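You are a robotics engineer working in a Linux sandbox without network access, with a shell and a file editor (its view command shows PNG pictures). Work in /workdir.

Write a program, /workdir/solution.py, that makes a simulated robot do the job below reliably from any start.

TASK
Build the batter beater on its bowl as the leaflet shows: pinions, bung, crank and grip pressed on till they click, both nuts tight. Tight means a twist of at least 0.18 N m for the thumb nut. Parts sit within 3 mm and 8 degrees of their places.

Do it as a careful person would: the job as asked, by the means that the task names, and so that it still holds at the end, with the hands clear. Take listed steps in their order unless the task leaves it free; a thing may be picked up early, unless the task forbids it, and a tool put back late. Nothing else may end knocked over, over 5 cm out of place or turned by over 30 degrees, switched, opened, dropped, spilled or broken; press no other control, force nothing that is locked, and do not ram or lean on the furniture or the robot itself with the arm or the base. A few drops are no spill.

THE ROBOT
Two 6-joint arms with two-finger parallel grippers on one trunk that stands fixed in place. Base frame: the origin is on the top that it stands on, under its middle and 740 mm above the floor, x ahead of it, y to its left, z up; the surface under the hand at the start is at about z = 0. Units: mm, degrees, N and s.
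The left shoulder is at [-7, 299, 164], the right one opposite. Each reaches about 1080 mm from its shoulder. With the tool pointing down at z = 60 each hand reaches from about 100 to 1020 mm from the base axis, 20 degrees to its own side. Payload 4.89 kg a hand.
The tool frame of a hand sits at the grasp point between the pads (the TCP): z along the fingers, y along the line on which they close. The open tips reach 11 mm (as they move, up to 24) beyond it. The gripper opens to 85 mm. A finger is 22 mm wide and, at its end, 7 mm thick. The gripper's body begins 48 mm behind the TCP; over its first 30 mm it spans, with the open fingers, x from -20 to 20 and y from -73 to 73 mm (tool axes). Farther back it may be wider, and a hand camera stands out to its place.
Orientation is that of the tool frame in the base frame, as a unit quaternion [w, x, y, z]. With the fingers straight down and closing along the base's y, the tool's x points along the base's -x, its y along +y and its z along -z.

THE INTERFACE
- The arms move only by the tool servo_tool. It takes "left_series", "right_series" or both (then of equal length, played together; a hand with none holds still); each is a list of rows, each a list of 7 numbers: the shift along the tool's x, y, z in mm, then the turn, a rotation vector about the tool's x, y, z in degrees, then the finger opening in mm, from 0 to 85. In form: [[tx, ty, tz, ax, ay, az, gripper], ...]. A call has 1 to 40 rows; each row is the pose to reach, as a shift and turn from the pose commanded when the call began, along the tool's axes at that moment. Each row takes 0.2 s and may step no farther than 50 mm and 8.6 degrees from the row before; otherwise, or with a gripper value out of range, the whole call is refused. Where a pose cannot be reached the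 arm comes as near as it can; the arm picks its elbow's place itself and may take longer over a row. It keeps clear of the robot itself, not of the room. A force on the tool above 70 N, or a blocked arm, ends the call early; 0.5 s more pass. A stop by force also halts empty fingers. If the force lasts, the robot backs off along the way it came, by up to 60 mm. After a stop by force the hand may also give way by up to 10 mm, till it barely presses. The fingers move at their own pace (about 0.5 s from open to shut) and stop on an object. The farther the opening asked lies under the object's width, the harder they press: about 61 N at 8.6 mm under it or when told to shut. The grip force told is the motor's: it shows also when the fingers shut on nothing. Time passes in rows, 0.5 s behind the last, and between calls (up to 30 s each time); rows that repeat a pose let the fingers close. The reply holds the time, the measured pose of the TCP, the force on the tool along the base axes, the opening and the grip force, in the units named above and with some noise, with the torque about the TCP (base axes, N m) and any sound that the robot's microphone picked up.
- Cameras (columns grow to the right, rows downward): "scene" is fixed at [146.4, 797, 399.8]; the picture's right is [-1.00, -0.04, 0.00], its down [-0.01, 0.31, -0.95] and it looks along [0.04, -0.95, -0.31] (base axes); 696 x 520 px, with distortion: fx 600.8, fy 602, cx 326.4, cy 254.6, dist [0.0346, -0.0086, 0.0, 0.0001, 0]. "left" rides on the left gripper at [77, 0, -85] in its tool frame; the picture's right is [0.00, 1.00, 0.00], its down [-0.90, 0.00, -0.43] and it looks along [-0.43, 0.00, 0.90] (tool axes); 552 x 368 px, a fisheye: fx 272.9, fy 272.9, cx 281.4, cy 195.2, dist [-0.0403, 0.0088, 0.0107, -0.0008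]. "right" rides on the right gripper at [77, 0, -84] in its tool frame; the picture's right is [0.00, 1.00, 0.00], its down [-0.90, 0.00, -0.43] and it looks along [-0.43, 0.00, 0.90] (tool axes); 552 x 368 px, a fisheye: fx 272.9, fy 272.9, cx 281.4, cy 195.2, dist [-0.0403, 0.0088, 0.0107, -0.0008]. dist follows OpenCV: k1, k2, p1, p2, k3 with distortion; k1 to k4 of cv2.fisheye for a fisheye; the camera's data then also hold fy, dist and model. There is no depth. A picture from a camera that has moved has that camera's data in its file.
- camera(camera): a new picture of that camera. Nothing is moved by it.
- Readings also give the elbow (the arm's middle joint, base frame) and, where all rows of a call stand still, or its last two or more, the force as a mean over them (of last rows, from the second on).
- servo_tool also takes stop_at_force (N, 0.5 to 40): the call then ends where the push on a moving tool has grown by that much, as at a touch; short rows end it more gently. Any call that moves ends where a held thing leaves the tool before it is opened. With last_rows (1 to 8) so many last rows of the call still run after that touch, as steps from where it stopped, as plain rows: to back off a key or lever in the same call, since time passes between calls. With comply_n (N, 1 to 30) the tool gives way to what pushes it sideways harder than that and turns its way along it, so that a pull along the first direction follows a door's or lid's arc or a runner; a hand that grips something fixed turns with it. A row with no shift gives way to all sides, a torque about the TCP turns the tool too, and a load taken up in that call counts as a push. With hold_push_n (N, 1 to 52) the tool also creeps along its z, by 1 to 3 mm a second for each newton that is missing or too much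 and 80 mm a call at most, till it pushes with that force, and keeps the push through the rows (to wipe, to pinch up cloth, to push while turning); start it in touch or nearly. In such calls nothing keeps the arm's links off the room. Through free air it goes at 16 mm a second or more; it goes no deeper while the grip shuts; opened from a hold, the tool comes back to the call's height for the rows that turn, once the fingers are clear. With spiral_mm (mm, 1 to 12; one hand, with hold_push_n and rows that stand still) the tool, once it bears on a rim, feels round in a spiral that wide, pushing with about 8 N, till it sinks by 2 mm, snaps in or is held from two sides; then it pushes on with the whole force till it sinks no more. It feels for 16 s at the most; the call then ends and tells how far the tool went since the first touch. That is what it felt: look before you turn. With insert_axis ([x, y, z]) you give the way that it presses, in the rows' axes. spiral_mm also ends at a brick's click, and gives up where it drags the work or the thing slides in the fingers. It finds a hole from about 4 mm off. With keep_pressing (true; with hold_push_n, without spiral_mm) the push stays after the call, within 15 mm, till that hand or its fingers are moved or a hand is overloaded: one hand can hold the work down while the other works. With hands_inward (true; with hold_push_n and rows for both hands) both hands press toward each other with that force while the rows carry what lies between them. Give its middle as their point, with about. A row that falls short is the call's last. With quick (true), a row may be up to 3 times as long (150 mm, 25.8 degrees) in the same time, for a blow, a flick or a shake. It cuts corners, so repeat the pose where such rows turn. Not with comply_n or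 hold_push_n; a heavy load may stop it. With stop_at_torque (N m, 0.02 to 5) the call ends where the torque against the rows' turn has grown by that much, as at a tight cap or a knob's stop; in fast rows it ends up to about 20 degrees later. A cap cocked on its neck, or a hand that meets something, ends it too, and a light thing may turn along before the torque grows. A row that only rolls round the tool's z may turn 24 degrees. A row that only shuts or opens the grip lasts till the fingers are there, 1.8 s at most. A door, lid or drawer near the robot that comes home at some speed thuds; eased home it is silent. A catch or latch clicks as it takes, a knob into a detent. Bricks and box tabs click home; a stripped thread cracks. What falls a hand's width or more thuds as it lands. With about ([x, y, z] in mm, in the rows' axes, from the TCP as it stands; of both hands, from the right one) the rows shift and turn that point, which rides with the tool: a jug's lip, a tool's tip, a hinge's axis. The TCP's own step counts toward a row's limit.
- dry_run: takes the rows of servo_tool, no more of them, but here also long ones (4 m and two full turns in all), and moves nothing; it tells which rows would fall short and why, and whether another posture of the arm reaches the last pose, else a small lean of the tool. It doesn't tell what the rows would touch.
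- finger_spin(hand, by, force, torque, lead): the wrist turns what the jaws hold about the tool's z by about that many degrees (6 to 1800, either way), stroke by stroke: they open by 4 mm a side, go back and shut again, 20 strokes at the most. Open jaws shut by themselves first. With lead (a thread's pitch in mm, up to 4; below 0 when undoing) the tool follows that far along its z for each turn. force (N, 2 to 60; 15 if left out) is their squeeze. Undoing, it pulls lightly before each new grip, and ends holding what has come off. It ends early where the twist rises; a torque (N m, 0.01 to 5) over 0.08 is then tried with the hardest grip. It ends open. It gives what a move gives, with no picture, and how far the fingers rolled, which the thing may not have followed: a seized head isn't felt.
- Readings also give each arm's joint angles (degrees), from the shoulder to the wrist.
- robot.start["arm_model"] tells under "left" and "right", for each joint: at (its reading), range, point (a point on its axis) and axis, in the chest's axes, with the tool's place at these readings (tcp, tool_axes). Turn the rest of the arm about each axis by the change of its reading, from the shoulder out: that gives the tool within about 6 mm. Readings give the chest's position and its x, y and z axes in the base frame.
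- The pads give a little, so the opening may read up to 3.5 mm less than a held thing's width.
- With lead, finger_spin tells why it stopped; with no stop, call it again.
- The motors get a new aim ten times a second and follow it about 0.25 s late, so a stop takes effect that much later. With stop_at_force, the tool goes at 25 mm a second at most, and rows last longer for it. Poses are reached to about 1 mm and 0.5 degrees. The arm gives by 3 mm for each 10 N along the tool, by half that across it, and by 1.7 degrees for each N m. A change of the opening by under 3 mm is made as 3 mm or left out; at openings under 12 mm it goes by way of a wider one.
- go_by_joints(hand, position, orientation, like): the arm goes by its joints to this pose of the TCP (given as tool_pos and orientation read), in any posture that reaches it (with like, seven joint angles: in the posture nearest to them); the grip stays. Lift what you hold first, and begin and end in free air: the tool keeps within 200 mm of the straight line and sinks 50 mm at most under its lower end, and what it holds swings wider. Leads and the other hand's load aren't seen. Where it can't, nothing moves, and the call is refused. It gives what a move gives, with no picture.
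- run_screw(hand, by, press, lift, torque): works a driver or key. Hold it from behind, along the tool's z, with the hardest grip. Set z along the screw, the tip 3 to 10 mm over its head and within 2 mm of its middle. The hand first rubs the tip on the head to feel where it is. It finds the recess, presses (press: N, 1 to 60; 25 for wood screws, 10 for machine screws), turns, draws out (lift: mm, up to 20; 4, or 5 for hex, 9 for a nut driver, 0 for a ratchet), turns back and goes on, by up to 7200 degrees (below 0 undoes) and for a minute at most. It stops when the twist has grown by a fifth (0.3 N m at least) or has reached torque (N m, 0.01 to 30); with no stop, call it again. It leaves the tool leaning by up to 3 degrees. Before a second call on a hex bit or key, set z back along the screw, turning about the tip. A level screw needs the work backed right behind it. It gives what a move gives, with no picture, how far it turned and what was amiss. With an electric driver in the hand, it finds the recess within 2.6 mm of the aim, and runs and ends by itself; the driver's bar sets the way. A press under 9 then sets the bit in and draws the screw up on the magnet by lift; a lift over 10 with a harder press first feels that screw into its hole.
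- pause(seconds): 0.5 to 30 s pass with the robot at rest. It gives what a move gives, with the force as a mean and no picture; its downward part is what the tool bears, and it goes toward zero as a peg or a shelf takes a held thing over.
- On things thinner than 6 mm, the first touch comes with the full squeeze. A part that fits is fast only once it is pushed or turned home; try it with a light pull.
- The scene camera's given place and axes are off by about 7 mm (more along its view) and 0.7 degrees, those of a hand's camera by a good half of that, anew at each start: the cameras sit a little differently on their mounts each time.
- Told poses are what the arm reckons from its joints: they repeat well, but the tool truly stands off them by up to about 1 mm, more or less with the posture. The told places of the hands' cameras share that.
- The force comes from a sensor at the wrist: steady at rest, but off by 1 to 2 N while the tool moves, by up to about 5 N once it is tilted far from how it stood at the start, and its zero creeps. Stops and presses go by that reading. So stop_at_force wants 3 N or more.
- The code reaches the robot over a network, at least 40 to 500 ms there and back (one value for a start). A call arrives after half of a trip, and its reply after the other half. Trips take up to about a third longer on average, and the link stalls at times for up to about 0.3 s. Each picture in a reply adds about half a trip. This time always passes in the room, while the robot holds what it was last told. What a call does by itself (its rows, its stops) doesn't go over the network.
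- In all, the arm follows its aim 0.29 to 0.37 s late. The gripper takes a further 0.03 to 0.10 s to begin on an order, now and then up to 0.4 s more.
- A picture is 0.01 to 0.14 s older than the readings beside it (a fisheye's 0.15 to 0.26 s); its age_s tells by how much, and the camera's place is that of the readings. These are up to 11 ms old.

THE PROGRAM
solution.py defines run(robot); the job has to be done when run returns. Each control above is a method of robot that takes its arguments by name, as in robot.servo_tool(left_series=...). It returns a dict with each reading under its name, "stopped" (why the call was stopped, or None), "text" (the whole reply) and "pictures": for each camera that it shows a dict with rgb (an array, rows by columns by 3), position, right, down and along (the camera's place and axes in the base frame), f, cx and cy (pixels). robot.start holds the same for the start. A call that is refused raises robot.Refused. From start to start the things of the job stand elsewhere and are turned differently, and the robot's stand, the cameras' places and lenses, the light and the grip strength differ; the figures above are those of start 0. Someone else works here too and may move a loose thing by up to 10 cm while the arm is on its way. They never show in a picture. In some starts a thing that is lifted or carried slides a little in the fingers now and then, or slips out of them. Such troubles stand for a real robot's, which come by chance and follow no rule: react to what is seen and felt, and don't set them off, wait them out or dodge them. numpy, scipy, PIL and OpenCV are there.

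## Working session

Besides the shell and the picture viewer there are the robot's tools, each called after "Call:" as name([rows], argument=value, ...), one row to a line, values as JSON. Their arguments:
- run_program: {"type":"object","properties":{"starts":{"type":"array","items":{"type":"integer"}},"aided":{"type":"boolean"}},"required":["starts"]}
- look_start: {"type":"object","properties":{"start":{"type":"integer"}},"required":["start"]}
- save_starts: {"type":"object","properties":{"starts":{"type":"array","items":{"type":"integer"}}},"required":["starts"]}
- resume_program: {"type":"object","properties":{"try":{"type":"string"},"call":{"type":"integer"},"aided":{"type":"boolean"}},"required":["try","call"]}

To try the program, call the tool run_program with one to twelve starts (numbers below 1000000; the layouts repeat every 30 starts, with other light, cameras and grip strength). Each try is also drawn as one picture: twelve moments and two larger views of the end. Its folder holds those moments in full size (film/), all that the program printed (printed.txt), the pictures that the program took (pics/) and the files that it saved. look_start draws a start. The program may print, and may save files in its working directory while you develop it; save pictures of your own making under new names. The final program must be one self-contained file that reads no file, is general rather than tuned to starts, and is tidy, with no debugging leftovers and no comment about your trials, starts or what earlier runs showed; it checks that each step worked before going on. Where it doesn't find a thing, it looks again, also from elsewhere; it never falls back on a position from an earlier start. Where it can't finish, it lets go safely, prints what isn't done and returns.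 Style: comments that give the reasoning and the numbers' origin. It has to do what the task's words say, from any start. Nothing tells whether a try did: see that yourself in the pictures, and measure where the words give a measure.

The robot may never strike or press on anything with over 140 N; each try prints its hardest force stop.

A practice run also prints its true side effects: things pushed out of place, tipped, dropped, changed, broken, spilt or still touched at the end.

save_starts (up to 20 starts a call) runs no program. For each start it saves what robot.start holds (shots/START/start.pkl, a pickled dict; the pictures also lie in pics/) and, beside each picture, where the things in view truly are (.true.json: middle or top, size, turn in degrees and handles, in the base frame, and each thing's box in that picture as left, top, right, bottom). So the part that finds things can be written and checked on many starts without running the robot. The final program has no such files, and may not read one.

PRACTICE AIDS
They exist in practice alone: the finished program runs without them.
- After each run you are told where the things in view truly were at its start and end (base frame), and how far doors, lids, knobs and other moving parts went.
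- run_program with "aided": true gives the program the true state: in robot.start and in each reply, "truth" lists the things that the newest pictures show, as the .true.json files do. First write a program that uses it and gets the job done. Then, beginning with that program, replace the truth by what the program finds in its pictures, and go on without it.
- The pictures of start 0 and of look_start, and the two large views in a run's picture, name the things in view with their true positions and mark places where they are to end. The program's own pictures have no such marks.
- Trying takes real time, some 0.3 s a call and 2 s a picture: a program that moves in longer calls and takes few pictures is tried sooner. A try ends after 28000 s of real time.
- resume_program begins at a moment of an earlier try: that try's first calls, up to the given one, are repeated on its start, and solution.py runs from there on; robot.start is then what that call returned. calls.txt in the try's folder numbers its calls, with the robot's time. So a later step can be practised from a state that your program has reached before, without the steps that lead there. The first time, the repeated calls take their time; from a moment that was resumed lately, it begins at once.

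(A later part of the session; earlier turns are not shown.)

View /workdir/runs/074_start112/film.png

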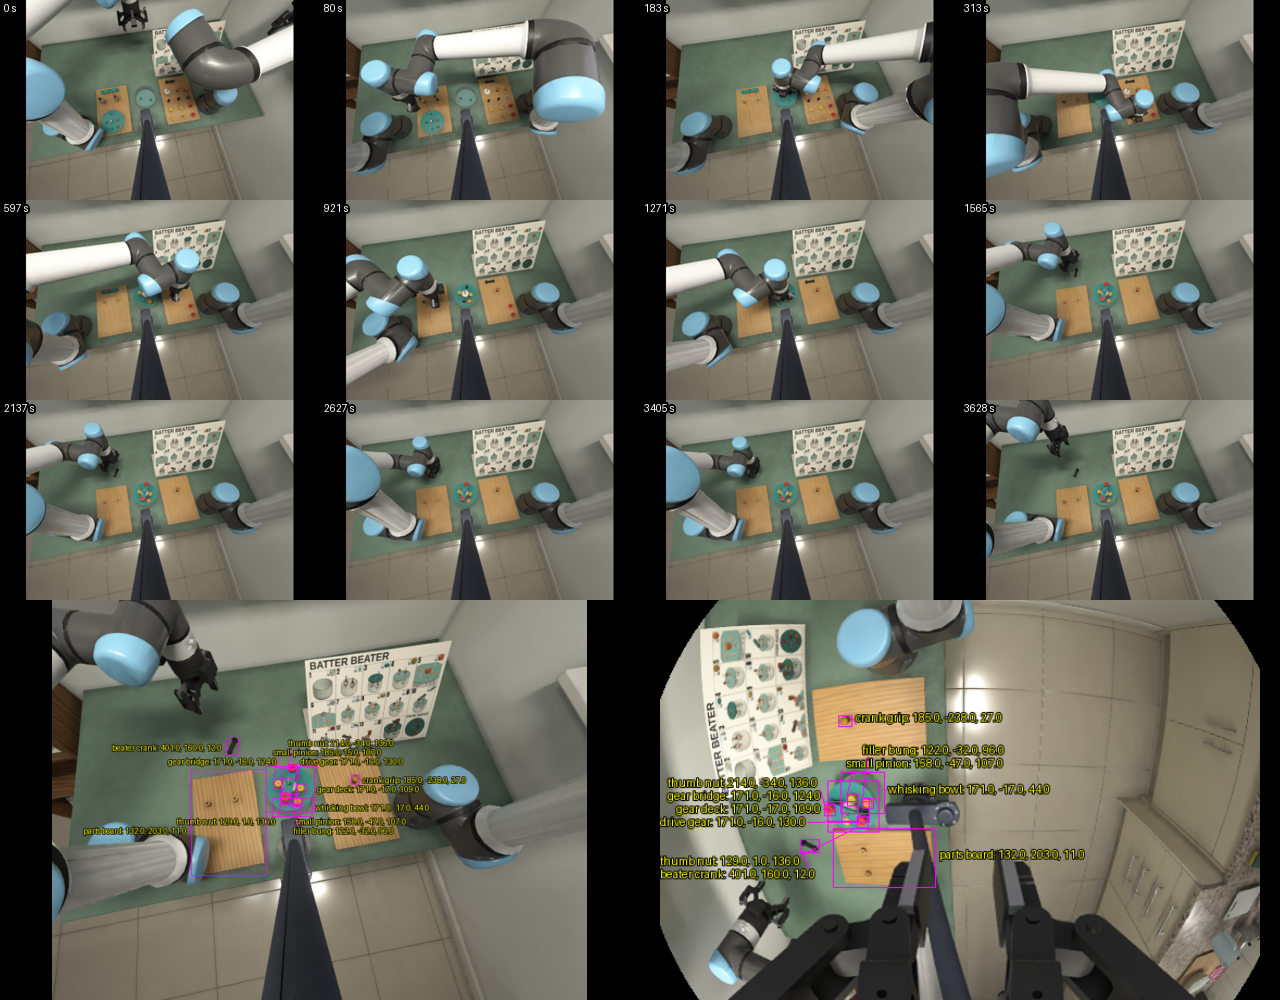

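```bash
cd /workdir && sed -n 1,460p sol/task.py
```

```text
# ---------------------------------------------------------------- the leaflet

@dataclass
class Step:
    """Putting one part on. Places and heights are in the frame of the work: the bowl's, from step 4 the deck's."""
    shape: Shape
    place: tuple
    entry: float  # height of the part's origin at which it begins to go on
    seat: float  # and at which it sits
    width: float  # of the part where the jaws take it
    tips: float  # height of the fingertips over its origin
    yaw: float = -90.0  # of the hand, chosen so that the fingers pass what is on the deck by then
    click: tuple = None  # to press it home: finger opening, shift away from the deck's middle, height of its top face


DECK_HEIGHT = 93.5  # the 88 mm bowl and the deck's plate
NUT_PITCH, NUT_TRAVEL = 1.0, 6.0  # M6 studs; the nut goes 6 mm from the thread's start to the bridge
TIGHT = 0.18  # N m, as the task says
STROKE_START, STROKE_END = -55, -222  # the yaws between which the left wrist turns freely over the deck

ON_BOWL = [*(Step(WHISK, xy, 20, 4.5, 12.8, 67, 90) for xy in SOCKETS),
           Step(DECK, (0, 0), 125.5, DECK_HEIGHT, 12.1, 2, 180)]
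ON_DECK = [*(Step(BUSH, xy, 19, -5.5, 19, 7.5) for xy in SOCKETS),
           Step(BUNG, (-40.3, -32.4), 0, -7, 23.5, 9, click=(0, 0, 18.3)),  # the filler hole, measured by touch
           Step(WASHER, (0, 0), 21, 0, 21, 1.5, -125),
           Step(GEAR, (0, 0), 21, 8.7, 12.1, 20),
           *(Step(PINION, xy, 19, 8.5, 28, 2, click=(12, 3, 10.2)) for xy in SOCKETS),
           *(Step(POST, xy, 44.5, 0, 15.3, 10, -180) for xy in STUDS),
           Step(BRIDGE, (0, 0), 64.7, 27, 26, 1.5, -180),
           *(Step(NUT, xy, 46, 41.5, 25.2, 4) for xy in STUDS),
           Step(CRANK, (0, 0), 64.7, 52.5, 19.2, 2, click=(12, 0, 14)),
           Step(GRIP, CRANK_PIN, 76.3, 61, 23.6, 14, click=(0, 0, 33.3))]


# ---------------------------------------------------------------- the hands

SETTLE = 2  # rows of rest before a picture: the arm lags by 0.37 s and the picture by 0.26 s at most


class Setback(Exception):
    """This attempt at a step failed; another may work."""


class Slipped(Setback):
    """The part has left the jaws."""


def persist(attempts, action, *arguments):
    """Do the action, and do it again after a setback."""
    for left in reversed(range(attempts)):
        try:
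            return action(*arguments)
        except Setback as setback:
            if not left:
                raise Trouble(setback) from None
            print(f'Trying again: {setback}.')


def off_leaflet(points):
    """Distance to where the leaflet may be. It stands to the right with its foot 300 mm or more ahead, leans back
    by 35 degrees and is up to 265 mm high."""
    x, y, z = points.T
    return np.max([0.82 * (300 - x) + 0.57 * z, y - 20, z - 265], 0)


def by_mast(x, y):
    """Whether a hand over this place is hemmed in by the mast and its bracket."""
    return x < 110 and abs(y) < 85


def above(pose, rise):
    """The hand's pose so much higher: plumb over it, but back along the fingers beside the mast's bracket."""
    along = tool_frame(pose)[:3, 2]
    slanting = min(rise, BRACKET.top) if by_mast(*pose[:2]) and pose[2] < 60 else 0
    return np.add(pose, [*(slanting * along[:2] / along[2]), rise, 0, 0, 0])


def clearance(tool, gap, things, load=()):
    """Least level distance, up to 3 mm, from the things to a hand that comes straight down to this pose with the
    points of its load. It counts for less the deeper the hand gets into where the leaflet may be."""
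    tip = tip_reach(gap)
    finger = [(11, gap / 2, tip), (11, gap / 2 + 9, tip), (11, gap / 2 + 16, tip - 20), (11, gap / 2 + 32, tip - 40)]
    body = [(20, 45, -48), (20, 73, -48), (38, 45, -80), (38, 38, -120), (38, 38, -160)]
    camera = [(x, y, -65) for x in (50, 75, 100) for y in (-20, 0, 20)]
    mirrored = [(across * x, side * y, z) for x, y, z in finger + body for across in (-1, 0, 1) for side in (-1, 1)]
    points = apply(tool, [*mirrored, *camera, *load])
    least = min(3, 3 + off_leaflet(points).min() / 25, apply(tool, camera)[:, 2].min() - BOARD - 5)
    for shape, pose in things:
        local = apply(np.linalg.inv(pose), points)[:, None]
        radii = shape.solids[:, 2] + 3 * (shape in (GEAR, PINION))  # with their teeth
        gaps = np.linalg.norm(local[..., :2] - shape.solids[:, :2], axis=2) - radii
        least = min(least, np.where(local[..., 2] < shape.solids[:, 4] + 2, gaps, np.inf).min())
    return least


def rescue_grips(step, tilt):
    """Ways to hold a stray part: the tool frame in its frame, its width between the jaws, and its tilt when let go.

    The first ones tip a fallen part by up to a quarter turn about the line on which the jaws close, with the
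    fingertips' corners 1.5 mm over the ground before and after. Let go 15 degrees short, it falls into its new stance
    by itself; only a whisk needs its stand. The other grips just serve to move it. Tall parts are taken by the shaft.
    """
    shape, side, after = step.shape, np.sign(tilt), 90 * (tilt == 180)
    stance, foot = shape.stance(tilt), step.tips if shape.tall else 1.5
    y = shape.points[shape.points[:, 2] > foot + 3, 1]
    spot, width = np.array([0, (y.min() + y.max()) / 2, 0]), max(np.ptp(y), step.width)
    floors = {angle: 1.5 - shape.stance(angle)[2, 3] for angle in (tilt, after)} | {0: foot}
    grips = []
    # The fingers' lean after the turn, and the camera's side. Only a steep grip reaches down to the crank's thin end,
    # or to the collar of a part that stands on its head.
    for angle, camera in ([(55, 1), (50, -1)] * (shape is not CRANK and not after) + [(75, 1)]) * bool(tilt):
        grip = tipped(-after - angle * side) @ tool_frame([0, 0, 0, 90 + 90 * side * camera, 0, 0])
        ups = np.array([tipped(each)[2, :3] for each in (tilt, after)])
        heights = [floors[tilt], floors[after]] + 11 * np.abs(ups @ grip[:3, 0])
        spot = grip[:3, 3] = np.linalg.solve([*ups, (0, 1, 0)], [*heights, spot[1]])
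        grips.append((grip, width, after + 15 * side * (shape is not WHISK)))
    holds = [(apply(stance, spot)[:2], yaw, width) for yaw in (0, 180)]
    if tilt % 180 and not shape.tall:  # the crank by its hub; a small part even askew, since it turns between the jaws
        outline = apply(stance, shape.points[np.abs(shape.points[:, 1]) < 14])[:, :2]
        for yaw in (90, 270) if shape is CRANK else sorted(range(0, 360, 30), key=lambda yaw: yaw % 90):
            holds.append(((outline.min(0) + outline.max(0)) / 2, yaw, np.ptp(outline @ heading(yaw + 90))))
    # Leaning, the tips' lower corner is kept as high as before, and shifted toward the part's middle; or away from it,
    # which just gets a part that touches the bowl's wall.
    leans = (0, 0), (15, 4), (-15, -4), (15, -4.5), (-15, 4.5), (30, 7.5), (-30, -7.5), (-45, -11)
    for (pitch, shift), (xy, yaw, width) in itertools.product(leans, holds):
        tips = [*(xy + shift * heading(yaw)), floors[tilt] + stance[2, 3] + 0.19 * abs(pitch), yaw, pitch, 0]
        grips.append((np.linalg.inv(stance) @ tool_frame(tips), width, tilt))
    return [(grip @ rigid(z=-tip_reach(width)), width, release) for grip, width, release in grips]


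class Hand(Arm):
    """An arm with its camera and with what it holds."""

    def __init__(self, robot, hand):
        super().__init__(robot, hand)
        self.side = 1 if hand == 'left' else -1
        self.yaw = -90.0 * self.side  # the middle of this wrist's range when it is over the kit
        self.mount = np.eye(4)
        self.load = None  # the Step of the part in the jaws
        self.held, self.origin = np.eye(4), None  # its pose in the tool frame, and where it was taken

    def pose_of(self, frame):
        return tool_pose(frame, self.yaw)

    def wrist_room(self, pose, things):
        """Least distance from the wrist's joints and the forearm's end, taken as balls of 58 mm, to the boards, the
        leaflet and the things. The force sensor feels nothing that they touch. The lengths are those of arm_model."""
        tool = tool_frame(pose)
        centre = apply(tool, [0, 0, -242])
        x, y = centre[:2] - (60, 420 * self.side)
        shoulder_turn = math.atan2(y, x) + self.side * math.asin(134 / max(math.hypot(x, y), 134))
        across = np.r_[heading(math.degrees(shoulder_turn) + 90), 0]
        link = np.cross(tool[:3, 2], across)
        joint = centre - 100 * link / np.linalg.norm(link)
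        balls = np.array([centre, joint, joint + 127 * self.side * across])
        rooms = [np.maximum(np.linalg.norm(balls[:, :2] - place[:2, 3], axis=1) - shape.radius,
                            balls[:, 2] - place[2, 3] - shape.top) for shape, place in things]
        return np.min([balls[:, 2] - BOARD, off_leaflet(balls), *rooms]) - 58

    def loads(self):
        return [(self.load.shape, self.frame @ self.held)] if self.load else []

    def hang(self):
        """How far the lowest of fingers and load is under the TCP."""
        return max([FINGER_TIP] + [self.pose[2] - shape.lowest(pose) for shape, pose in self.loads()])

    def view(self):
        return View(self.robot.camera(camera=self.hand)['pictures'][self.hand], self.mount, self.frame, self.gap)

    def look(self, *way, **options):
        self.move(*way, rest=SETTLE, **options)
        return self.view()

    def move(self, *way, **options):
        went = super().move(*way, **options)
        if self.load and self.gap < 3:  # no part has a thinner place than the whisk's 6 mm tip
            name, self.load = self.load.shape.name, None
            raise Slipped(f'the {name} slipped out')
        return went

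    def let_go(self):
        """Take the push off, so that the arm doesn't spring forward; then open the jaws and draw them clear."""
        self.load, (x, y, z) = None, self.aim[:3]
        eased = [[x, y, self.pose[2] + 0.3]] * 3 if self.push() else []
        self.move(*eased, self.gap + 8, [x, y, max(z, self.pose[2]) + 15], step=8)

    def parking_way(self):
        """From over the bowl to behind the own shoulder, where the other arm can reach across."""
        return [[x, y * self.side, z, self.yaw, 0, 0]
                for x, y, z in ((170, 110, 480), (100, 120, 620), (-20, 170, 680), (-130, 240, 680))]


# ---------------------------------------------------------------- the job

# Where a camera is held, in turn, to look for things: over the left board, the right board, and the top between them.
LEFT_BOARD, RIGHT_BOARD, MIDDLE = (130, 215), (130, -215), (190, 0)
BARE = [(400, 160, 0), (340, 60, 0), (400, 300, 0)]  # on the top ahead of the boards, where a hand has room to lean
BOWL_ROOM = 163.0  # x of the bowl from which the deck and the hand clear the mast's bracket
WORK_SEEN = 0.35  # likeness; the work has 0.45 or more where it stands, and under 0.3 by chance
WHOLE_BOWL = round_part('bowl', [(73, 0, DECK_HEIGHT)])
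FEELING = (*range(16), *np.arange(0.5, 12), *range(16, 26))  # a sunflower's spots to 1.6 mm, between them, to 2.1 mm


class Job:
    def __init__(self, robot):
        self.left, self.right = Hand(robot, 'left'), Hand(robot, 'right')
        self.base, self.work = BOWL, None  # what parts are put on, and its pose
        self.built = []  # (shape, pose in the frame of the work)
        self.loose = []  # (shape, pose) as last seen
        self.fell = {}  # the kinds of part that may no longer stand upright, and where to look for them
        self.stands = []  # the places from which whisks were taken
        self.barred = []  # the hand's goals on the way to which it got stuck
        self.missed = []  # (shape, pose) of finds that came to nothing
        self.to_do = ON_BOWL + ON_DECK
        self.screwed = 0.0  # how far the present nut has been run down

    # ---- getting about

    def top(self):
        """The height of the tallest thing: at first the whisks on their board."""
        tops = [self.work[2, 3] + pose[2, 3] + shape.top for shape, pose in self.built]
        return max(tops + [BOARD + WHISK.top if self.base is BOWL else DECK_HEIGHT + DECK.top])

    def route(self, hand, goal):
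        """Waypoints up, across 25 mm over everything, and down to the goal."""
        high = max(self.top() + 25 + hand.hang(), goal[2])
        up = [above(hand.aim, high - hand.aim[2])] if hand.aim[2] < high - 1 else []
        return up + [above(goal, high - goal[2])] + [goal] * int(goal[2] < high - 1)

    def look_at(self, hand, xy, z, yaw=None, **options):
        """A picture with the camera, which sits 77 mm beside the TCP, nearly over xy."""
        yaw = hand.yaw if yaw is None else yaw
        return hand.look(*self.route(hand, [*(np.add(xy, 50 * heading(yaw))), z, yaw, 0, 0]), **options)

    # ---- finding things

    def calibrate(self, hand, deck):
        """Find how the camera sits, from pictures of the deck. Turning the hand shows the camera's shift, shifting
        it the camera's turn. The first turn is small; each picture then tells where to look in the next."""
        views = []
        for turn, height, shift in ((1, 150, (0, 0)), (1.25, 110, (0, 0)), (1.6, 150, (60, 0)), (2, 100, (0, 0)),
                                    (2, 150, (0, -60)), (2.35, 125, (40, 20))):
            views.append(self.look_at(hand, deck[:2, 3] + shift, deck[2, 3] + height, hand.yaw * turn, opening=60))
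            for _ in range(2):
                deck = fit(DECK, deck, views, (5, 5, 0, 0, 0, 5), 12, mount_slack=(4, 4, 6, 0.6, 0.6, 0.6))
        scores = [likeness(DECK, deck, [view]) for view in views]
        if min(scores) < max(DECK.least, 0.8 * max(scores)):
            hand.mount[:] = np.eye(4)
            return None
        return deck

    def prepare_camera(self, hand, height, sights):
        # The camera may sit a centimetre nearer or farther than told, and the deck then looks higher or lower.
        heights = height + np.arange(-12, 13, 6)
        for xy in sights * 2:
            view = self.look_at(hand, xy, height + 210, opening=60)
            for _, deck in find(DECK, [view], heights, around(rigid(*xy), 160), count=1)[:1]:
                deck = self.calibrate(hand, upright(deck, height - DECK.bottom))
                if deck is not None:
                    return deck
        raise Trouble('the deck was not found')

    def sightings(self, search, shape, views, xy, reach):
        """(likeness, pose) of such parts beside the work; of a kind that may have fallen also on it."""
        work, middle = [(self.model(), self.work), (BRACKET, rigid())], rigid(*xy)
        seen = search(shape, views, (BOARD, 0), around(middle, reach), work)
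        seen = [(score, pose) for score, pose in seen if apart(pose, self.work) > 50]
        if shape in self.fell and self.base is DECK and apart(middle, self.work) < reach + 60:
            seen += search(shape, views, [DECK_HEIGHT], around(self.work, 60), work)
        return seen

    def is_free(self, shape, pose):
        """Whether no other part is known to be there, and this one hasn't twice been missed there."""
        return (all(overlap(shape, pose, *other) < 0 for other in self.loose + self.parts_on())
                and sum(kind is shape and overlap(shape, pose, kind, place) > 0 for kind, place in self.missed) < 2)

    def survey(self, hand, xy, wanted):
        """List the parts that are still to go on, looking round xy from three places. If none of the wanted kind
        stands there, it is looked for on its side or its head."""
        views = [self.look_at(hand, np.add(xy, offset), 215, opening=60) for offset in ((55, 15), (-45, 15), (0, -40))]
        kinds = {step.shape for step in self.to_do if (step in ON_BOWL) == (self.base is BOWL)}
        seen = [(score, shape, pose) for shape in kinds for score, pose in self.sightings(find, shape, views, xy, 190)]
        # Where two finds overlap, the likelier one stands; the grip is wood on wood and looks a little like anything.
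        self.loose = []
        for _, shape, pose in sorted(seen, key=lambda item: (item[1] is GRIP, -item[0])):
            room = sum(step.shape is shape for step in self.to_do) - sum(kind is shape for kind, _ in self.loose)
            if room and self.is_free(shape, pose):
                self.loose.append((shape, pose))
        if wanted in self.fell and all(kind is not wanted for kind, _ in self.loose):
            seen = sorted(self.sightings(find_fallen, wanted, views, xy, 150), key=lambda item: -item[0])
            self.loose += [(wanted, pose) for _, pose in seen if self.is_free(wanted, pose)][:1]

    def inspect(self, hand, shape, pose):
        """The pose of a part that may have fallen, if it is there. From afar its stances look much alike, and so do
        the board and the top under it; from near by and from three sides they don't."""
        (x, y, z), views = shape.middle(pose), []
        for turn in (0.65, 1.5, 2.35):
            ways = [(tool_frame([x, y, z + over, hand.yaw * turn, 0, 0]),) for over in (85, 130, 175)]
            way, before = self.choose_way(hand, ways, 85, least=2), hand.aim.copy()
            if way:
                *way, goal = self.route(hand, hand.pose_of(way[0]))
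                views.append(hand.look(*way, goal, opening=85))
                if by_mast(x, y):  # the only way out is the way in
                    hand.move(*way[::-1], before)
        if len(views) < 2:
            return pose
        # On its head a part shows all the edges that it shows on its foot, and more, so it wins a near tie.
        seen = [(score * weight, place) for search, weight in ((find, 0.92), (find_fallen, 1))
                for score, place in self.sightings(search, shape, views, (x, y), 30) if self.is_free(shape, place)]
        if seen:
            return max(seen, key=lambda item: item[0])[1]
        self.missed += [(shape, pose)] * 2
        return None

    def locate(self, hand, shape):
        """Take such a part off the list of the loose ones; if there is none, its board and the top are searched."""
        board = np.array(LEFT_BOARD if shape in (WHISK, DECK, BRIDGE) else RIGHT_BOARD)
        farther = [board + (40, 0), MIDDLE, board * (1.8, 0.6), board * (1.6, 1.4), board * (1, -1)]
        for xy in [None, self.fell.get(shape, board), *farther]:
            if xy is not None:
                self.survey(hand, xy, shape)
            for pose in [pose for kind, pose in self.loose if kind is shape]:
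                self.loose = [item for item in self.loose if item[1] is not pose]
                if shape in self.fell and (tilt_of(pose) or (shape.falls and not shape.tall)):
                    pose = self.inspect(hand, shape, pose)
                if pose is not None:
                    return pose
            if xy is not None:
                self.fell.setdefault(shape, board)
        # With nothing else to go by, the finds that came to nothing are worth another try.
        failure, self.missed = Setback if self.missed else Trouble, []
        raise failure(f'no {shape.name} was found')

    def model(self):
        return joined(self.base, [(WHISK_HUB if shape is WHISK else shape, pose) for shape, pose in self.built])

    def parts_on(self):
        return [(shape, self.work @ pose) for shape, pose in self.built]

    def refit_work(self, hand, view, pose):
        """Take the pose of the work from this picture, if it shows it near the given one."""
        model, others, pose = self.model(), hand.loads(), upright(pose, DECK_HEIGHT * (self.base is DECK))
        for _ in range(2):
            # A fit alone would take a rim's inner edge for its outer one, so places up to 6 mm round are tried first.
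            pose = likeliest(model, (pose @ rigid(*sunflower(i, 0.8)) for i in range(60)), [view], others)
            pose = fit(model, pose, [view], (2, 2, 0, 0, 0, 1), 3.5, others)
            pose = likeliest(model, (pose @ rigid(yaw=yaw) for yaw in np.arange(-15, 16, 1.5)), [view], others)
        pose = fit(model, pose, [view], (1, 1, 0.5, 0.1, 0.1, 1), 2.5, others)
        if likeness(model, pose, [view], others) < WORK_SEEN:
            return False
        # The bowl looks the same when turned half round; it keeps the yaw that is nearer to the last.
        yaw = 0 if self.work is None else yaw_of(self.work)
        self.work = pose @ rigid(yaw=180 * (self.base is BOWL and abs(wrap(yaw_of(pose) - yaw)) > 90))
        return True

    def search_work(self, hand, view, xy):
        """Take the pose of the work from this picture, if it shows it anywhere round xy."""
        bottom = DECK_HEIGHT * (self.base is DECK) + self.base.bottom
        seen = find(self.model(), [view], [bottom], around(rigid(*xy), 150), hand.loads(), 2)
        return any(self.refit_work(hand, view, pose) for _, pose in seen)

    def find_work(self, hand):
        """Search for the bowl, with what is on it, from high over the middle and then from either side."""
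        for offset in ((0, 0), (0, 70), (0, -70), (70, 0)):
            xy = np.add(MIDDLE, offset)
            if self.search_work(hand, self.look_at(hand, xy, self.top() + 70 + hand.hang()), xy):
                return
        raise Trouble('the bowl was not found')

    def see_work(self, hand, view, tolerance=4):
        """Bring the pose of the work up to date. False if it has moved, so that the hand isn't where it should be."""
        before = self.work
        if not (self.refit_work(hand, view, before) or self.search_work(hand, view, before[:2, 3])):
            self.find_work(hand)
            return False
        return apart(before, self.work) < tolerance and abs(wrap(yaw_of(before) - yaw_of(self.work))) < tolerance

    def whisk_lean(self, hand, view, socket):
        """How far a whisk's tip stands from the axis of its socket, in the frame of the work."""
        pose = self.work @ rigid(*socket, DECK_HEIGHT * (self.base is BOWL))
        face = [(*(1.6 * heading(a)), WHISK_TIP.top) for a in range(0, 360, 30)]

        def merit(tip):
            # The shoulder below has much the same outline, but only the tip is plain grey within it.
            colours = view.sample(view.project(apply(tip, face))[None])
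            return likeness(WHISK_TIP, tip, [view], hand.loads()) - 2 * colours.std() / (colours.mean() + 10)

        tip = max((pose @ rigid(*sunflower(i, 0.33)) for i in range(350)), key=merit)
        return (np.linalg.inv(pose) @ fit(WHISK_TIP, tip, [view], (0.5, 0.5, 0, 0, 0, 0), 1.5, hand.loads()))[:2, 3]

    def whisk_leans(self, hand, step):
        """The leans of both whisks, seen with the hand over the middle as it holds the deck."""
        for _ in range(4):
            over = [*self.work[:2, 3], 190, yaw_of(self.work) + step.yaw, 0, 0]
            view = hand.look(*self.route(hand, over), opening=step.width + 16)
            if self.see_work(hand, view, 10):
                return [self.whisk_lean(hand, view, xy) for xy in SOCKETS]
        raise Setback('the work did not stand still')

    def turned_part(self, hand, view, shape, span, slack):
        """The pose on the work of a built part that may have turned on its shaft by up to span degrees."""
        pose, others = self.work @ next(pose for kind, pose in self.built if kind is shape), hand.loads()
        pose = likeliest(shape, (pose @ rigid(yaw=yaw) for yaw in np.arange(-span, span, 1.5)), [view], others)
        return np.linalg.inv(self.work) @ fit(shape, pose, [view], slack, others=others)

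    # ---- taking a part

    def grasp_frame(self, step, pose, yaw, pitch=0, shift=0):
        """The tool frame that has the fingertips round the part, at the allowed yaw nearest to the given one."""
        if step.shape.period:
            yaw += wrap(yaw_of(pose) + step.yaw - yaw, step.shape.period)
        xy = pose[:2, 3] + shift * heading(yaw)
        return tool_frame([*xy, pose[2, 3] + step.tips, yaw, pitch, 0]) @ rigid(z=-FINGER_TIP)

    def obstacles(self):
        work = [(WHOLE_BOWL, upright(self.work, 0)), (self.model(), self.work), *self.parts_on()]
        return work + self.loose + [(STAND, rigid(*place)) for place in self.stands]

    def in_sight(self, tool):
        """Whether the camera sees the place between the fingertips past the work."""
        tips, eye = apply(np.linalg.inv(self.work) @ tool, [(0, 0, FINGER_TIP), (77, 0, -85)])
        return not self.model().hides(tips[None], eye, 8)[0]

    def choose_way(self, hand, ways, opening, load=(), least=-2):
        """Of these (tool frame, ...) the one that clears the neighbours best and that the arm reaches, if any."""
        things = self.obstacles()
        rooms = [clearance(way[0], opening, things, load) for way in ways]
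        for room, way in sorted(zip(rooms, ways), key=lambda item: -item[0]):
            goal = hand.pose_of(way[0])
            if room > least and all(np.abs(goal - other).max() > 4 for other in self.barred):
                route = self.route(hand, goal)
                if all(hand.wrist_room(pose, things) > 0 for pose in hand.path(route, 40, 15)) and hand.reaches(*route):
                    return way
        return None

    def reach_down(self, hand, goal, shape, pose):
        """Bring the fingers round the part. Gives how far they stay over their goal: where one lands on a board's
        edge, a part that stands out 3.5 mm over the board can still be taken."""
        if hand.move(above(goal, 60), goal, step=5, rest=SETTLE, stop_at_force=5):
            return 0
        tips = apply(hand.frame, [(x, 0, tip_reach(hand.gap)) for x in (11, -11)])[:, 2].min()
        if abs(tips - BOARD) > 2 or apply(pose, shape.points)[:, 2].max() < BOARD + 3.5:
            self.barred.append(goal)
            raise Setback('the fingers met something on their way down')
        hand.to_height(hand.pose[2] + 1, rest=SETTLE)
        return hand.aim[2] - goal[2]

    def shut_on(self, hand, step, pose, goal, play=3):
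        """Shut the jaws; they have to stop within play of the part's width."""
        centring = [goal] * 3 if np.linalg.norm(goal[:3] - hand.pose[:3]) > 0.8 else []
        hand.move(*centring, 0)
        if abs(hand.gap - step.width) > play:
            gap = hand.gap
            hand.let_go()
            self.missed.append((step.shape, pose))
            raise Setback(f'the jaws shut to {gap:.1f} mm on the {step.shape.name}')
        hand.load, hand.held, hand.origin = step, np.linalg.inv(hand.frame) @ pose, pose
```

```bash
cd /workdir && sed -n 460,900p sol/task.py
```

```text
    def take(self, hand, step, pose):
        """Take a standing part from above; the hand leans a little only where the other arm's foot is in the way.
        Gives the part's pose if it can't be taken so."""
        shape, level = step.shape, pose[2, 3]
        shifts = (0, 24, -24) if shape is BRIDGE else (0,)  # along it, where something stands beside its middle
        manners = [(hand.yaw * turn, pitch, shift)
                   for pitch in (0, 5, -5, 10, -10) for turn in (1, 1.5, 2, 0.65, 2.35) for shift in shifts]
        ways = [(self.grasp_frame(step, pose, *manner), *manner) for manner in manners]
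        ways = [way for way in ways if self.in_sight(way[0])]
        for opening, least in ((step.width + 16, 1), (step.width + 8, -2)):  # less wide where a neighbour is close
            way = self.choose_way(hand, ways, opening, least=least)
            if way:
                break
        else:
            return pose

        def goal():
            return hand.pose_of(self.grasp_frame(step, pose, *way[1:]))

        views = [hand.look(*self.route(hand, above(goal(), 70)), opening=opening)]
        # The hand shades the part now, so less likeness has to do.
        seen = find(shape, views, [level + shape.bottom], around(pose, 7), count=3, least=0.6 * shape.least)
        if not seen:
            self.missed.append((shape, pose))
            raise Setback(f'the {shape.name} was no longer there')
        pose = seen[0][1]
        short = self.reach_down(hand, goal(), shape, pose)
        # Seen from two heights, the part's height comes out as well, and so its place along the fingers' width.
        views.append(hand.view())
        if shape is WHISK:
            pose = fit_leaning(pose, views, step.tips, 1)
        else:
            pose = fit(shape, pose, views, (1, 1, 1, 0.2, 0.2, 3 * bool(shape.period)), 3.5)
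        if likeness(shape, pose, views[1:]) < 0.5 * shape.least:
            self.barred.append(hand.aim.copy())  # a neighbour may hide it from this side
            raise Setback(f'the {shape.name} was not between the fingers')
        if shape in self.fell and 180 in shape.falls:
            stance = foot_or_head(shape, upright(pose, level), views)
            if tilt_of(stance):
                return stance
        # Of the part's like turns, the one is kept that puts the hand at step.yaw over the work.
        extra = goal()[3] - step.yaw - yaw_of(pose)
        pose, middle = pose @ rigid(yaw=extra - (wrap(extra, shape.period) if shape.period else 0)), hand.held[1, 3]
        self.shut_on(hand, step, pose, above(goal(), short))
        hand.origin = upright(pose, level)
        if shape is WHISK:  # the jaws have changed its lean, while its foot stayed in the stand
            hand.held = np.linalg.inv(hand.frame) @ fit_leaning(hand.origin, [hand.view()], 0, 0.1)
            self.stands.append(hand.origin[:3, 3])
        # The jaws right it between their faces, and centre it as they did the last part.
        hand.held = twist([0, 0, 0, -math.degrees(hand.held[1, 2]), 0, 0]) @ hand.held
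        hand.held[1, 3] = np.clip(middle, -1, 1)
        hand.move(above(hand.aim, 25), step=10)
        return None

    def plan_rescue(self, hand, step, pose, must_tip=False):
        """How to take a stray part and where to set it down: its pose, the grip, its width, and its new pose."""
        shape, tilt = step.shape, tilt_of(pose)
        grips = [grip for grip in rescue_grips(step, tilt) if not (must_tip and grip[2] == tilt)]
        poses = [pose @ rigid(yaw=yaw) for yaw in range(0, 360, 360 if tilt % 180 else int(shape.period or 30))]
        for least, (grip, width, release) in itertools.product((2, -2), grips):
            pick = self.choose_way(hand, [(pose @ grip, pose) for pose in poses], width + 10, least=least)
            if pick is None:
                continue
            spots = self.stands if shape is WHISK and not release else BARE
            stance = shape.centred(shape.stance(release))
            sites = [rigid(*spot, yaw) @ stance for spot in spots for yaw in range(0, 360, 30)]
            load = apply(np.linalg.inv(grip), shape.points[::5])
            for site in sorted(sites, key=lambda site: abs(hand.pose_of(site @ grip)[3] - hand.yaw) // 45):
                # A part that is only moved has to be left so that it can then be tipped.
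                if self.choose_way(hand, [(site @ grip,)], width + 8, load, least) and (
                        not tilt or release != tilt or self.plan_rescue(hand, step, site, must_tip=True)):
                    return pick[1], grip, width, site
        return None

    def rescue(self, hand, step, pose):
        """Set a stray part down where it can be taken as usual, or at least nearer to that."""
        shapes = tilt_of(pose) and step.shape.lying.values() or [step.shape]
        plan = self.plan_rescue(hand, step, pose)
        if plan is None:
            self.missed.append((step.shape, pose))
            raise Setback(f'the hand found no way to the {step.shape.name}')
        pose, grip, width, place = plan
        views = [hand.look(*self.route(hand, above(hand.pose_of(pose @ grip), 70)), opening=width + 10)]
        work = [(self.model(), self.work)]
        fits = [(shape, fit_fallen(shape, pose, views, 5, work)) for shape in shapes]
        shape, pose = max(fits, key=lambda item: likeness(*item, views))
        if self.in_sight(pose @ grip) and least_likeness(shape, pose, views, work) < 0.12:
            self.missed.append((step.shape, pose))
            raise Setback(f'the {shape.name} was no longer there')
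        short = self.reach_down(hand, hand.pose_of(pose @ grip), shape, pose)
        views.append(hand.view())
        pose = fit_fallen(shape, pose, views, 3.5, work)
        goal = above(hand.pose_of(pose @ grip), short)
        if step.shape is WHISK:  # two degrees of slope put its foot beside the stand's hole
            pose = fit_propped(shape, pose, views)
        play = 3 if tilt_of(place) != tilt_of(pose) or shape.tall else width - 6  # if only moved, it may turn any way
        self.shut_on(hand, replace(step, shape=shape, width=width), pose, goal, play)
        hand.move(above(hand.aim, self.top() + 25 + hand.hang() - hand.aim[2]), step=20)
        self.fell[step.shape] = place[:2, 3]
        self.set_down(hand, place)

    def fetch(self, hand, step):
        """Find the part and take it. After anything unforeseen, all loose parts are looked for anew."""
        for _ in range(5):
            pose = self.locate(hand, step.shape)
            try:
                stray = pose if tilt_of(pose) else self.take(hand, step, pose)
                if stray is None:
                    return
                self.rescue(hand, step, stray)
            except Setback:
                self.loose = []
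                hand.move(above(hand.aim, 45), step=15)
                raise
        raise Setback(f'the {step.shape.name} did not stay on its foot')

    def refit_load(self, hand, view):
        """Bring the pose of the part in the jaws up to date. It may slide along the fingers, and seldom across them
        or round. One picture hardly tells these moves apart, so each freer one has to match it clearly better."""
        shape, start = hand.load.shape, view.tool @ hand.held
        pads = view.tool @ rigid(z=FINGER_TIP - 4)
        turn = 1.5 * bool(shape.period)

        def best(acrosses, downs, swings, slack, handicap):
            poses = [pads @ twist([across, 0, down, 0, swing, 0]) @ np.linalg.inv(pads) @ start
                     for across in acrosses for down in downs for swing in swings]
            pose = fit(shape, likeliest(shape, poses, [view]), [view], slack, about=pads)
            return likeness(shape, pose, [view]) - handicap, pose

        _, pose = max(best([0], [0], [0], (0, 0.3, 0.4, 0, 0, turn), 0),
                      best([0], np.arange(-8, shape.top - hand.load.tips), [0], (0, 0.3, 1, 0, 0, turn), 0.03),
                      best(range(-9, 10, 3), range(0, 13, 3), range(-15, 16, 3), (1.5, 0.3, 1.5, 0.5, 2, turn), 0.27),
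                      key=lambda option: option[0])
        hand.held = np.linalg.inv(view.tool) @ pose

    # ---- putting it on

    def tool_for(self, hand, place, z):
        """The hand's pose that has its part at this place and height on the work."""
        return hand.pose_of(self.work @ raised(place, z) @ np.linalg.inv(hand.held))

    def height_of_load(self, hand):
        return (np.linalg.inv(self.work) @ hand.frame @ hand.held)[2, 3]

    def target(self, hand, view, step):
        """The part's place on the work, and its place for entering: they differ where the peg has play."""
        place = entry = rigid(*step.place)
        if step.shape is BUSH:
            entry = rigid(*self.whisk_lean(hand, view, step.place)) @ place
        elif step.shape is PINION:
            # It meshes with the drive gear as that stands: 18 teeth against 10.
            gear = self.turned_part(hand, view, GEAR, 10, (0.3, 0.3, 0.3, 0, 0, 2))
            meshing = rigid(yaw=-1.8 * wrap(yaw_of(gear), GEAR.period))
            place = entry = rigid(*self.whisk_lean(hand, view, step.place)) @ place @ meshing
        elif step.shape is GRIP:
            crank = self.turned_part(hand, view, CRANK, 30, (0.3, 0.3, 0.7, 1.5, 1.5, 2))
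            place = entry = rigid(*apply(crank, [*CRANK_PIN, CRANK.top])[:2])
        return place, entry

    def approach(self, hand, step):
        """Bring the part to 5 mm over its entry. Gives what target gives."""
        for _ in range(4):
            over = self.top() + 25 - step.shape.bottom - self.work[2, 3]
            view = hand.look(*self.route(hand, self.tool_for(hand, rigid(*step.place), over)))
            self.refit_load(hand, view)
            if not self.see_work(hand, view):
                continue
            place, entry = self.target(hand, view, step)
            way = [self.tool_for(hand, entry, z) for z in (over - 5, step.entry + 5)]
            view = hand.look(*way, step=5, stop_at_force=5)
            self.refit_load(hand, view)
            if self.see_work(hand, view):
                return place, entry
        raise Setback('the work did not stand still')

    def approach_with_deck(self, hand, step, tips):
        """The deck hides the bowl from above, so the bowl is checked from the side, on the way there."""
        before = self.work
        aside = self.tool_for(hand, rigid(), self.top() + 40) + [0, 170, 0, 0, 0, 0]
        view = hand.look(*self.route(hand, aside))
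        self.refit_load(hand, view)
        if not self.see_work(hand, view, 7):
            raise Setback('the bowl has moved')
        self.work, entry = before, rigid(*tips)
        self.refit_load(hand, hand.look(*self.route(hand, self.tool_for(hand, entry, step.entry + 15))))
        return rigid(), entry

    def line_up(self, hand, place, z):
        """Hold the part over its place. What the arm's rounding leaves is made up by a degree or so of lean."""
        hand.move(self.tool_for(hand, place, z), step=5, stop_at_force=5)
        part = hand.frame @ hand.held
        miss = (self.work @ raised(place, z) - part)[:2, 3]
        if np.linalg.norm(miss) > 0.3:
            x, y = np.clip(np.degrees(miss / hand.hang()), -1.2, 1.2)
            leant = twist([0, 0, 0, y, -x, 0]) @ tool_frame(hand.aim)
            hand.move([*hand.aim[:3], *hand.pose_of(leant)[3:]])

    def lower(self, hand, place, height, end, margin, spots=FEELING):
        """Lower the part from height till it is within margin of end. Where it lands on a rim it is lifted and set
        down a little aside, in a sunflower's pattern: rubbing it about would drag the light bowl along."""
        shape, middle, tries = hand.load.shape, np.zeros(2), 0
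        while tries < len(spots):
            aside = sunflower(spots[tries], 0.42)  # the fits have 0.5 mm of play
            offset = middle + aside
            turn = (-1) ** tries * math.degrees(np.linalg.norm(aside) / shape.radius) * bool(shape.period)
            self.line_up(hand, rigid(*offset) @ place @ rigid(yaw=turn), height + 2)
            hand.to_height(hand.aim[2] - (self.height_of_load(hand) - end + margin), step=2, stop_at_force=4)
            before, height, tries = height, self.height_of_load(hand), tries + 1
            if height < end + margin:
                return True
            if height < before - 4:  # past one rim and onto the next
                middle, tries = offset, 1
        return False

    def insert(self, hand, step, place, entry):
        """Where the peg leans, the part first catches its tip and then leads it upright."""
        height = step.entry + 1
        if entry is not place and self.lower(hand, entry, height, step.entry - 5, 2):
            height = self.height_of_load(hand) - 2
        # Until it is pressed, a part that clicks stays up to 4 mm over its seat.
        margin = min(5.5 if step.click else 3.8, 0.6 * (step.entry - step.seat))
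        if not self.lower(hand, place, height, step.seat, margin):
            raise Setback(f'the {step.shape.name} did not go on')

    def set_down(self, hand, pose):
        """Set the held part down in this pose, on a board or the top."""
        place = np.linalg.inv(self.work) @ pose
        place, bottom = raised(place, -place[2, 3]), place[2, 3]
        hand.move(*self.route(hand, self.tool_for(hand, place, bottom + 25)))
        if hand.leant:
            raise Setback('the arm met something')
        shape, spots = hand.load.shape, [0]
        if shape.name == WHISK.name and not tilt_of(pose):
            # Its foot, 70 mm under the jaws, has to find the stand's hole; 70 spots reach 3.5 mm round.
            view, spots = hand.look(), range(70)
            self.refit_load(hand, view)
            pads = view.tool @ rigid(z=FINGER_TIP - 4)
            seen = fit(shape, view.tool @ hand.held, [view], (0.5, 0.5, 0.5, 1, 1, 1), 3.5, about=pads)
            hand.held = np.linalg.inv(view.tool) @ seen
        self.lower(hand, place, bottom + 20, bottom, 3, spots)
        hand.let_go()
        hand.to_height(hand.aim[2] + 45, step=15)
        self.loose.insert(0, (self.to_do[0].shape, pose))

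    def check_seat(self, hand, step, place):
        """Draw back and see the part on its seat, if need be from other places."""
        shape, seat, (x, y, _, yaw, _, _) = step.shape, raised(place, step.seat), hand.aim
        high = max(self.top(), self.work[2, 3] + step.seat + shape.top) + 25 + FINGER_TIP
        for shift in (25, -20, 5):  # never straight over it: from there an empty socket looks much like a part
            view = hand.look([*hand.aim[:2], high], [*((x, y) + shift * heading(yaw)), high + 10, yaw, 0, 0])
            if shape is DECK:
                self.base, self.built = DECK, []
                self.see_work(hand, view)
                return
            self.built.append((shape, seat))
            self.see_work(hand, view)
            *others, (_, pose) = self.parts_on()
            if shape is WHISK:
                pose = fit_leaning(pose, [view], 0, 1, others)
            else:  # one that is still to be pressed home stands up to 5 mm higher
                pose = likeliest(shape, (raised(pose, z) for z in range(6 if step.click else 1)), [view], others)
                pose = fit(shape, pose, [view], (0.5, 0.5, 1.5, 0, 0, 3 * bool(shape.period)), 3.5, others)
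            if likeness(shape, pose, [view], others) > 0.6 * shape.least:
                return
            self.built.pop()
        self.fell[shape], self.loose = self.work[:2, 3], []
        raise Setback(f'the {shape.name} was not seen on its seat')

    def square_deck(self, hand, step):
        """As its lip goes in, the deck may turn the light bowl under it by some degrees. The whisks' tips then stand
        off their holes' middles to opposite sides, and the deck is lifted a little and turned after them."""
        for _ in range(4):
            leans = self.whisk_leans(hand, step)
            turn = np.median([0] + [math.degrees(-lean[0] / socket[1]) for lean, socket in zip(leans, SOCKETS)])
            if abs(turn) < 2:
                return
            goal = hand.pose_of(self.grasp_frame(step, self.work, hand.aim[3]))
            self.reach_down(hand, goal, DECK, self.work)
            self.shut_on(hand, step, self.work, goal)
            hand.move(goal + [0, 0, 3, 0, 0, 0], goal + [0, 0, 3, turn, 0, 0], step=2, turn=2)
            hand.to_height(goal[2] - 3, step=1, stop_at_force=4)
            hand.let_go()
        raise Setback('the deck did not stay square to the bowl')

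    def press(self, hand, step, place):
        """Press the part home with the fingertips; in the jaws it would slide before it clicks."""
        opening, outward, top = step.click
        xy = place[:2, 3] * (1 + outward / max(np.linalg.norm(place[:2, 3]), 1))
        x, y, z = apply(self.work, [*xy, step.seat + top + FINGER_TIP])
        hand.move(*self.route(hand, [x, y, z + 12, yaw_of(self.work) + step.yaw, 0, 0]), opening=opening, step=25)
        # The hand aims well under the part's top, since the arm and the crank's free end give by some millimetres.
        touched = not hand.move([x, y, z + 7], [x, y, z - 8], step=2, stop_at_force=4)
        if touched and hand.pose[2] < z + 6:
            for force in (20, 35, 45, 52):  # push fits take 5 to 45 N
                if 'snap' not in hand.sounds:
                    hand.move(rest=4, hold_push_n=force)
        hand.to_height(hand.pose[2] + 5, step=10)
        if 'snap' not in hand.sounds:
            raise Setback(f'the {step.shape.name} did not click')

    def nut_height(self, step):
        return self.work[2, 3] + step.seat - min(self.screwed, NUT_TRAVEL)

    def run_down(self, hand, step, place):
        """Turn the nut in strokes of the wrist till it sits down."""
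        (x, y), opening, turning = (self.work @ place)[:2, 3], step.width + 8, True
        reach = step.tips + FINGER_TIP
        hand.move(*self.route(hand, [x, y, self.nut_height(step) + reach + 20, STROKE_START, 0, 0]), opening=opening)
        if not hand.move([x, y, self.nut_height(step) + reach], step=5, stop_at_force=5):
            raise Setback('the fingers met something on their way to the thumb nut')
        while turning and self.screwed < NUT_TRAVEL + 3:
            at = [x, y, self.nut_height(step) + reach]
            hand.move([*hand.aim[:2], at[2]], opening, [*at, hand.aim[3], 0, 0], *[[*at, STROKE_START]] * 2, 0, turn=20)
            if abs(hand.gap - step.width) > 3:
                hand.let_go()
                raise Setback('the thumb nut was not between the jaws')
            # A stop by torque comes 0.25 s late, so the last turn is made slowly.
            pace = 20 if self.screwed < NUT_TRAVEL - 0.7 else 8
            turning = hand.move([*hand.aim[:3], STROKE_END], turn=pace, hold_push_n=7, stop_at_torque=0.1)
            self.screwed += NUT_PITCH * (STROKE_START - hand.pose[3]) / 360
        hand.let_go()

    def wring(self, hand, step):
        """Tighten the nut with the fingertips pressed on its top. Held in the jaws it would turn the light bowl along;
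        a press of 42 N holds that fast, and the tips slip at about 0.008 N m a newton, before the thread can strip."""
        (x, y), z = hand.aim[:2], self.nut_height(step) + NUT.top + FINGER_TIP
        hand.move([x, y, z + 8, hand.aim[3], 0, 0], [x, y, z + 8, STROKE_START], 12, turn=20)
        if hand.move([x, y, z - 6], step=2, stop_at_force=4):
            raise Setback('the thumb nut was not under the fingers')
        hand.move(rest=4, hold_push_n=42)
        twists = []
        while len(twists) < 10 and sum(value > 1.5 * TIGHT for value in twists) < 2:
            hand.move([*hand.aim[:3], hand.aim[3] - 5], turn=2.5, rest=2, hold_push_n=42)
            twists.append(hand.moment[2])
        hand.let_go()
        return sum(value > TIGHT + 0.04 for value in twists) >= 2  # one reading scatters by 0.02

    def tighten(self, hand, step, place):
        for _ in range(4):  # the strokes may also have ended at a stiff place in the thread
            self.run_down(hand, step, place)
            if self.wring(hand, step):
                self.built[-1] = NUT, raised(place, step.seat - NUT_TRAVEL)
                return
        raise Trouble('a thumb nut did not come tight')

    def make_room(self, hand):
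        """Draw the bowl forward, away from the mast, with the shut fingers on the inside of its front wall."""
        for _ in range(3):
            x, y = self.work[:2, 3]
            if x > BOWL_ROOM - 5:
                return
            # With their tips at z = 72 the fingers meet the wall 58.4 mm from the bowl's axis.
            hand.move(*self.route(hand, [x + 45, y, 130, 90, 0, 0]), opening=0)
            if hand.to_height(72 + FINGER_TIP, step=5, stop_at_force=5):
                hand.move([BOWL_ROOM + 58.4, y], step=4, stop_at_force=10)
                hand.move([hand.aim[0] - 10, y], step=10)
            self.see_work(hand, self.look_at(hand, (x, y), 190))

    def put_on(self, hand, step):
        """Fetch the part and set it on its seat. Gives its place."""
        if hand.load:
            self.set_down(hand, hand.origin)  # taken anew, it sits in the jaws as it should
            self.find_work(hand)  # and with nothing in the way, the work shows best
        if self.base is BOWL:
            self.make_room(hand)
        tips = np.mean(self.whisk_leans(hand, step), 0) if step.shape is DECK else None
        place = rigid(*step.place)
        try:
            self.fetch(hand, step)
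            hand.sounds.clear()
            place, entry = self.approach(hand, step) if tips is None else self.approach_with_deck(hand, step, tips)
            self.insert(hand, step, place, entry)
        except Slipped:
            self.fell[step.shape], self.loose = hand.pose[:2], []
            if apart(hand.frame, self.work @ place) > 10:
                raise
            # From just over its place it may well have dropped onto its seat.
        hand.let_go()
        self.check_seat(hand, step, place)
        return place

    def fasten(self, hand, step, place):
        try:
            if step.shape is NUT:
                self.tighten(hand, step, place)
            elif step.shape is DECK:
                self.square_deck(hand, step)
            elif step.click and 'snap' not in hand.sounds:
                self.press(hand, step, place)
        except Setback:
            self.see_work(hand, self.look_at(hand, self.work[:2, 3], self.top() + 70))
            raise

    def do(self, hand, steps):
        for step in steps:
            place, self.screwed = persist(10, self.put_on, hand, step), 0.0
            persist(3, self.fasten, hand, step, place)
            self.to_do, self.barred, self.missed = self.to_do[1:], [], []

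    def build(self):
        """The right arm does what lies on the left board and the left arm the rest, since neither can fold to reach
        in front of its own shoulder."""
        left, right = self.left, self.right
        for hand in (left, right):
            hand.to_height(max(360, hand.aim[2]))
        left.move([330, 150, 380, -45, 0, 0], [260, 180, 400, -60], *left.parking_way())
        right.move([330, -400, 380, 20, 0, 0], [260, -180, 340, 60], [200, 0, 260, 90])
        self.prepare_camera(right, BOARD, [(90, 215), (150, 290), (150, 140)])
        self.find_work(right)
        self.see_work(right, self.look_at(right, self.work[:2, 3], 190))
        self.do(right, ON_BOWL)
        right.move(*self.route(right, [170, -60, 260, 90, 0, 0]), *right.parking_way())
        left.move(*left.parking_way()[-2::-1], [200, 0, 320])
        self.work = self.prepare_camera(left, DECK_HEIGHT + DECK.bottom, [self.work[:2, 3], MIDDLE])
        self.loose = []
        self.do(left, ON_DECK)
        self.see_work(left, self.look_at(left, self.work[:2, 3], self.top() + 70, opening=60))
        left.to_height(self.top() + 130)

    def give_up(self):
        """Set down what is held and draw the hands clear."""
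        for hand in (self.left, self.right):
            with contextlib.suppress(Setback, hand.robot.Refused):
                if hand.load:
                    self.set_down(hand, hand.origin)
                hand.to_height(max(hand.aim[2], 260))


def run(robot):
    job = Job(robot)
    try:
        job.build()
    except (Trouble, robot.Refused) as trouble:
        job.give_up()
        print(f'Stopped: {trouble}. Not done:', ', '.join(step.shape.name for step in job.to_do))
    else:
        print('The batter beater is built.')
```

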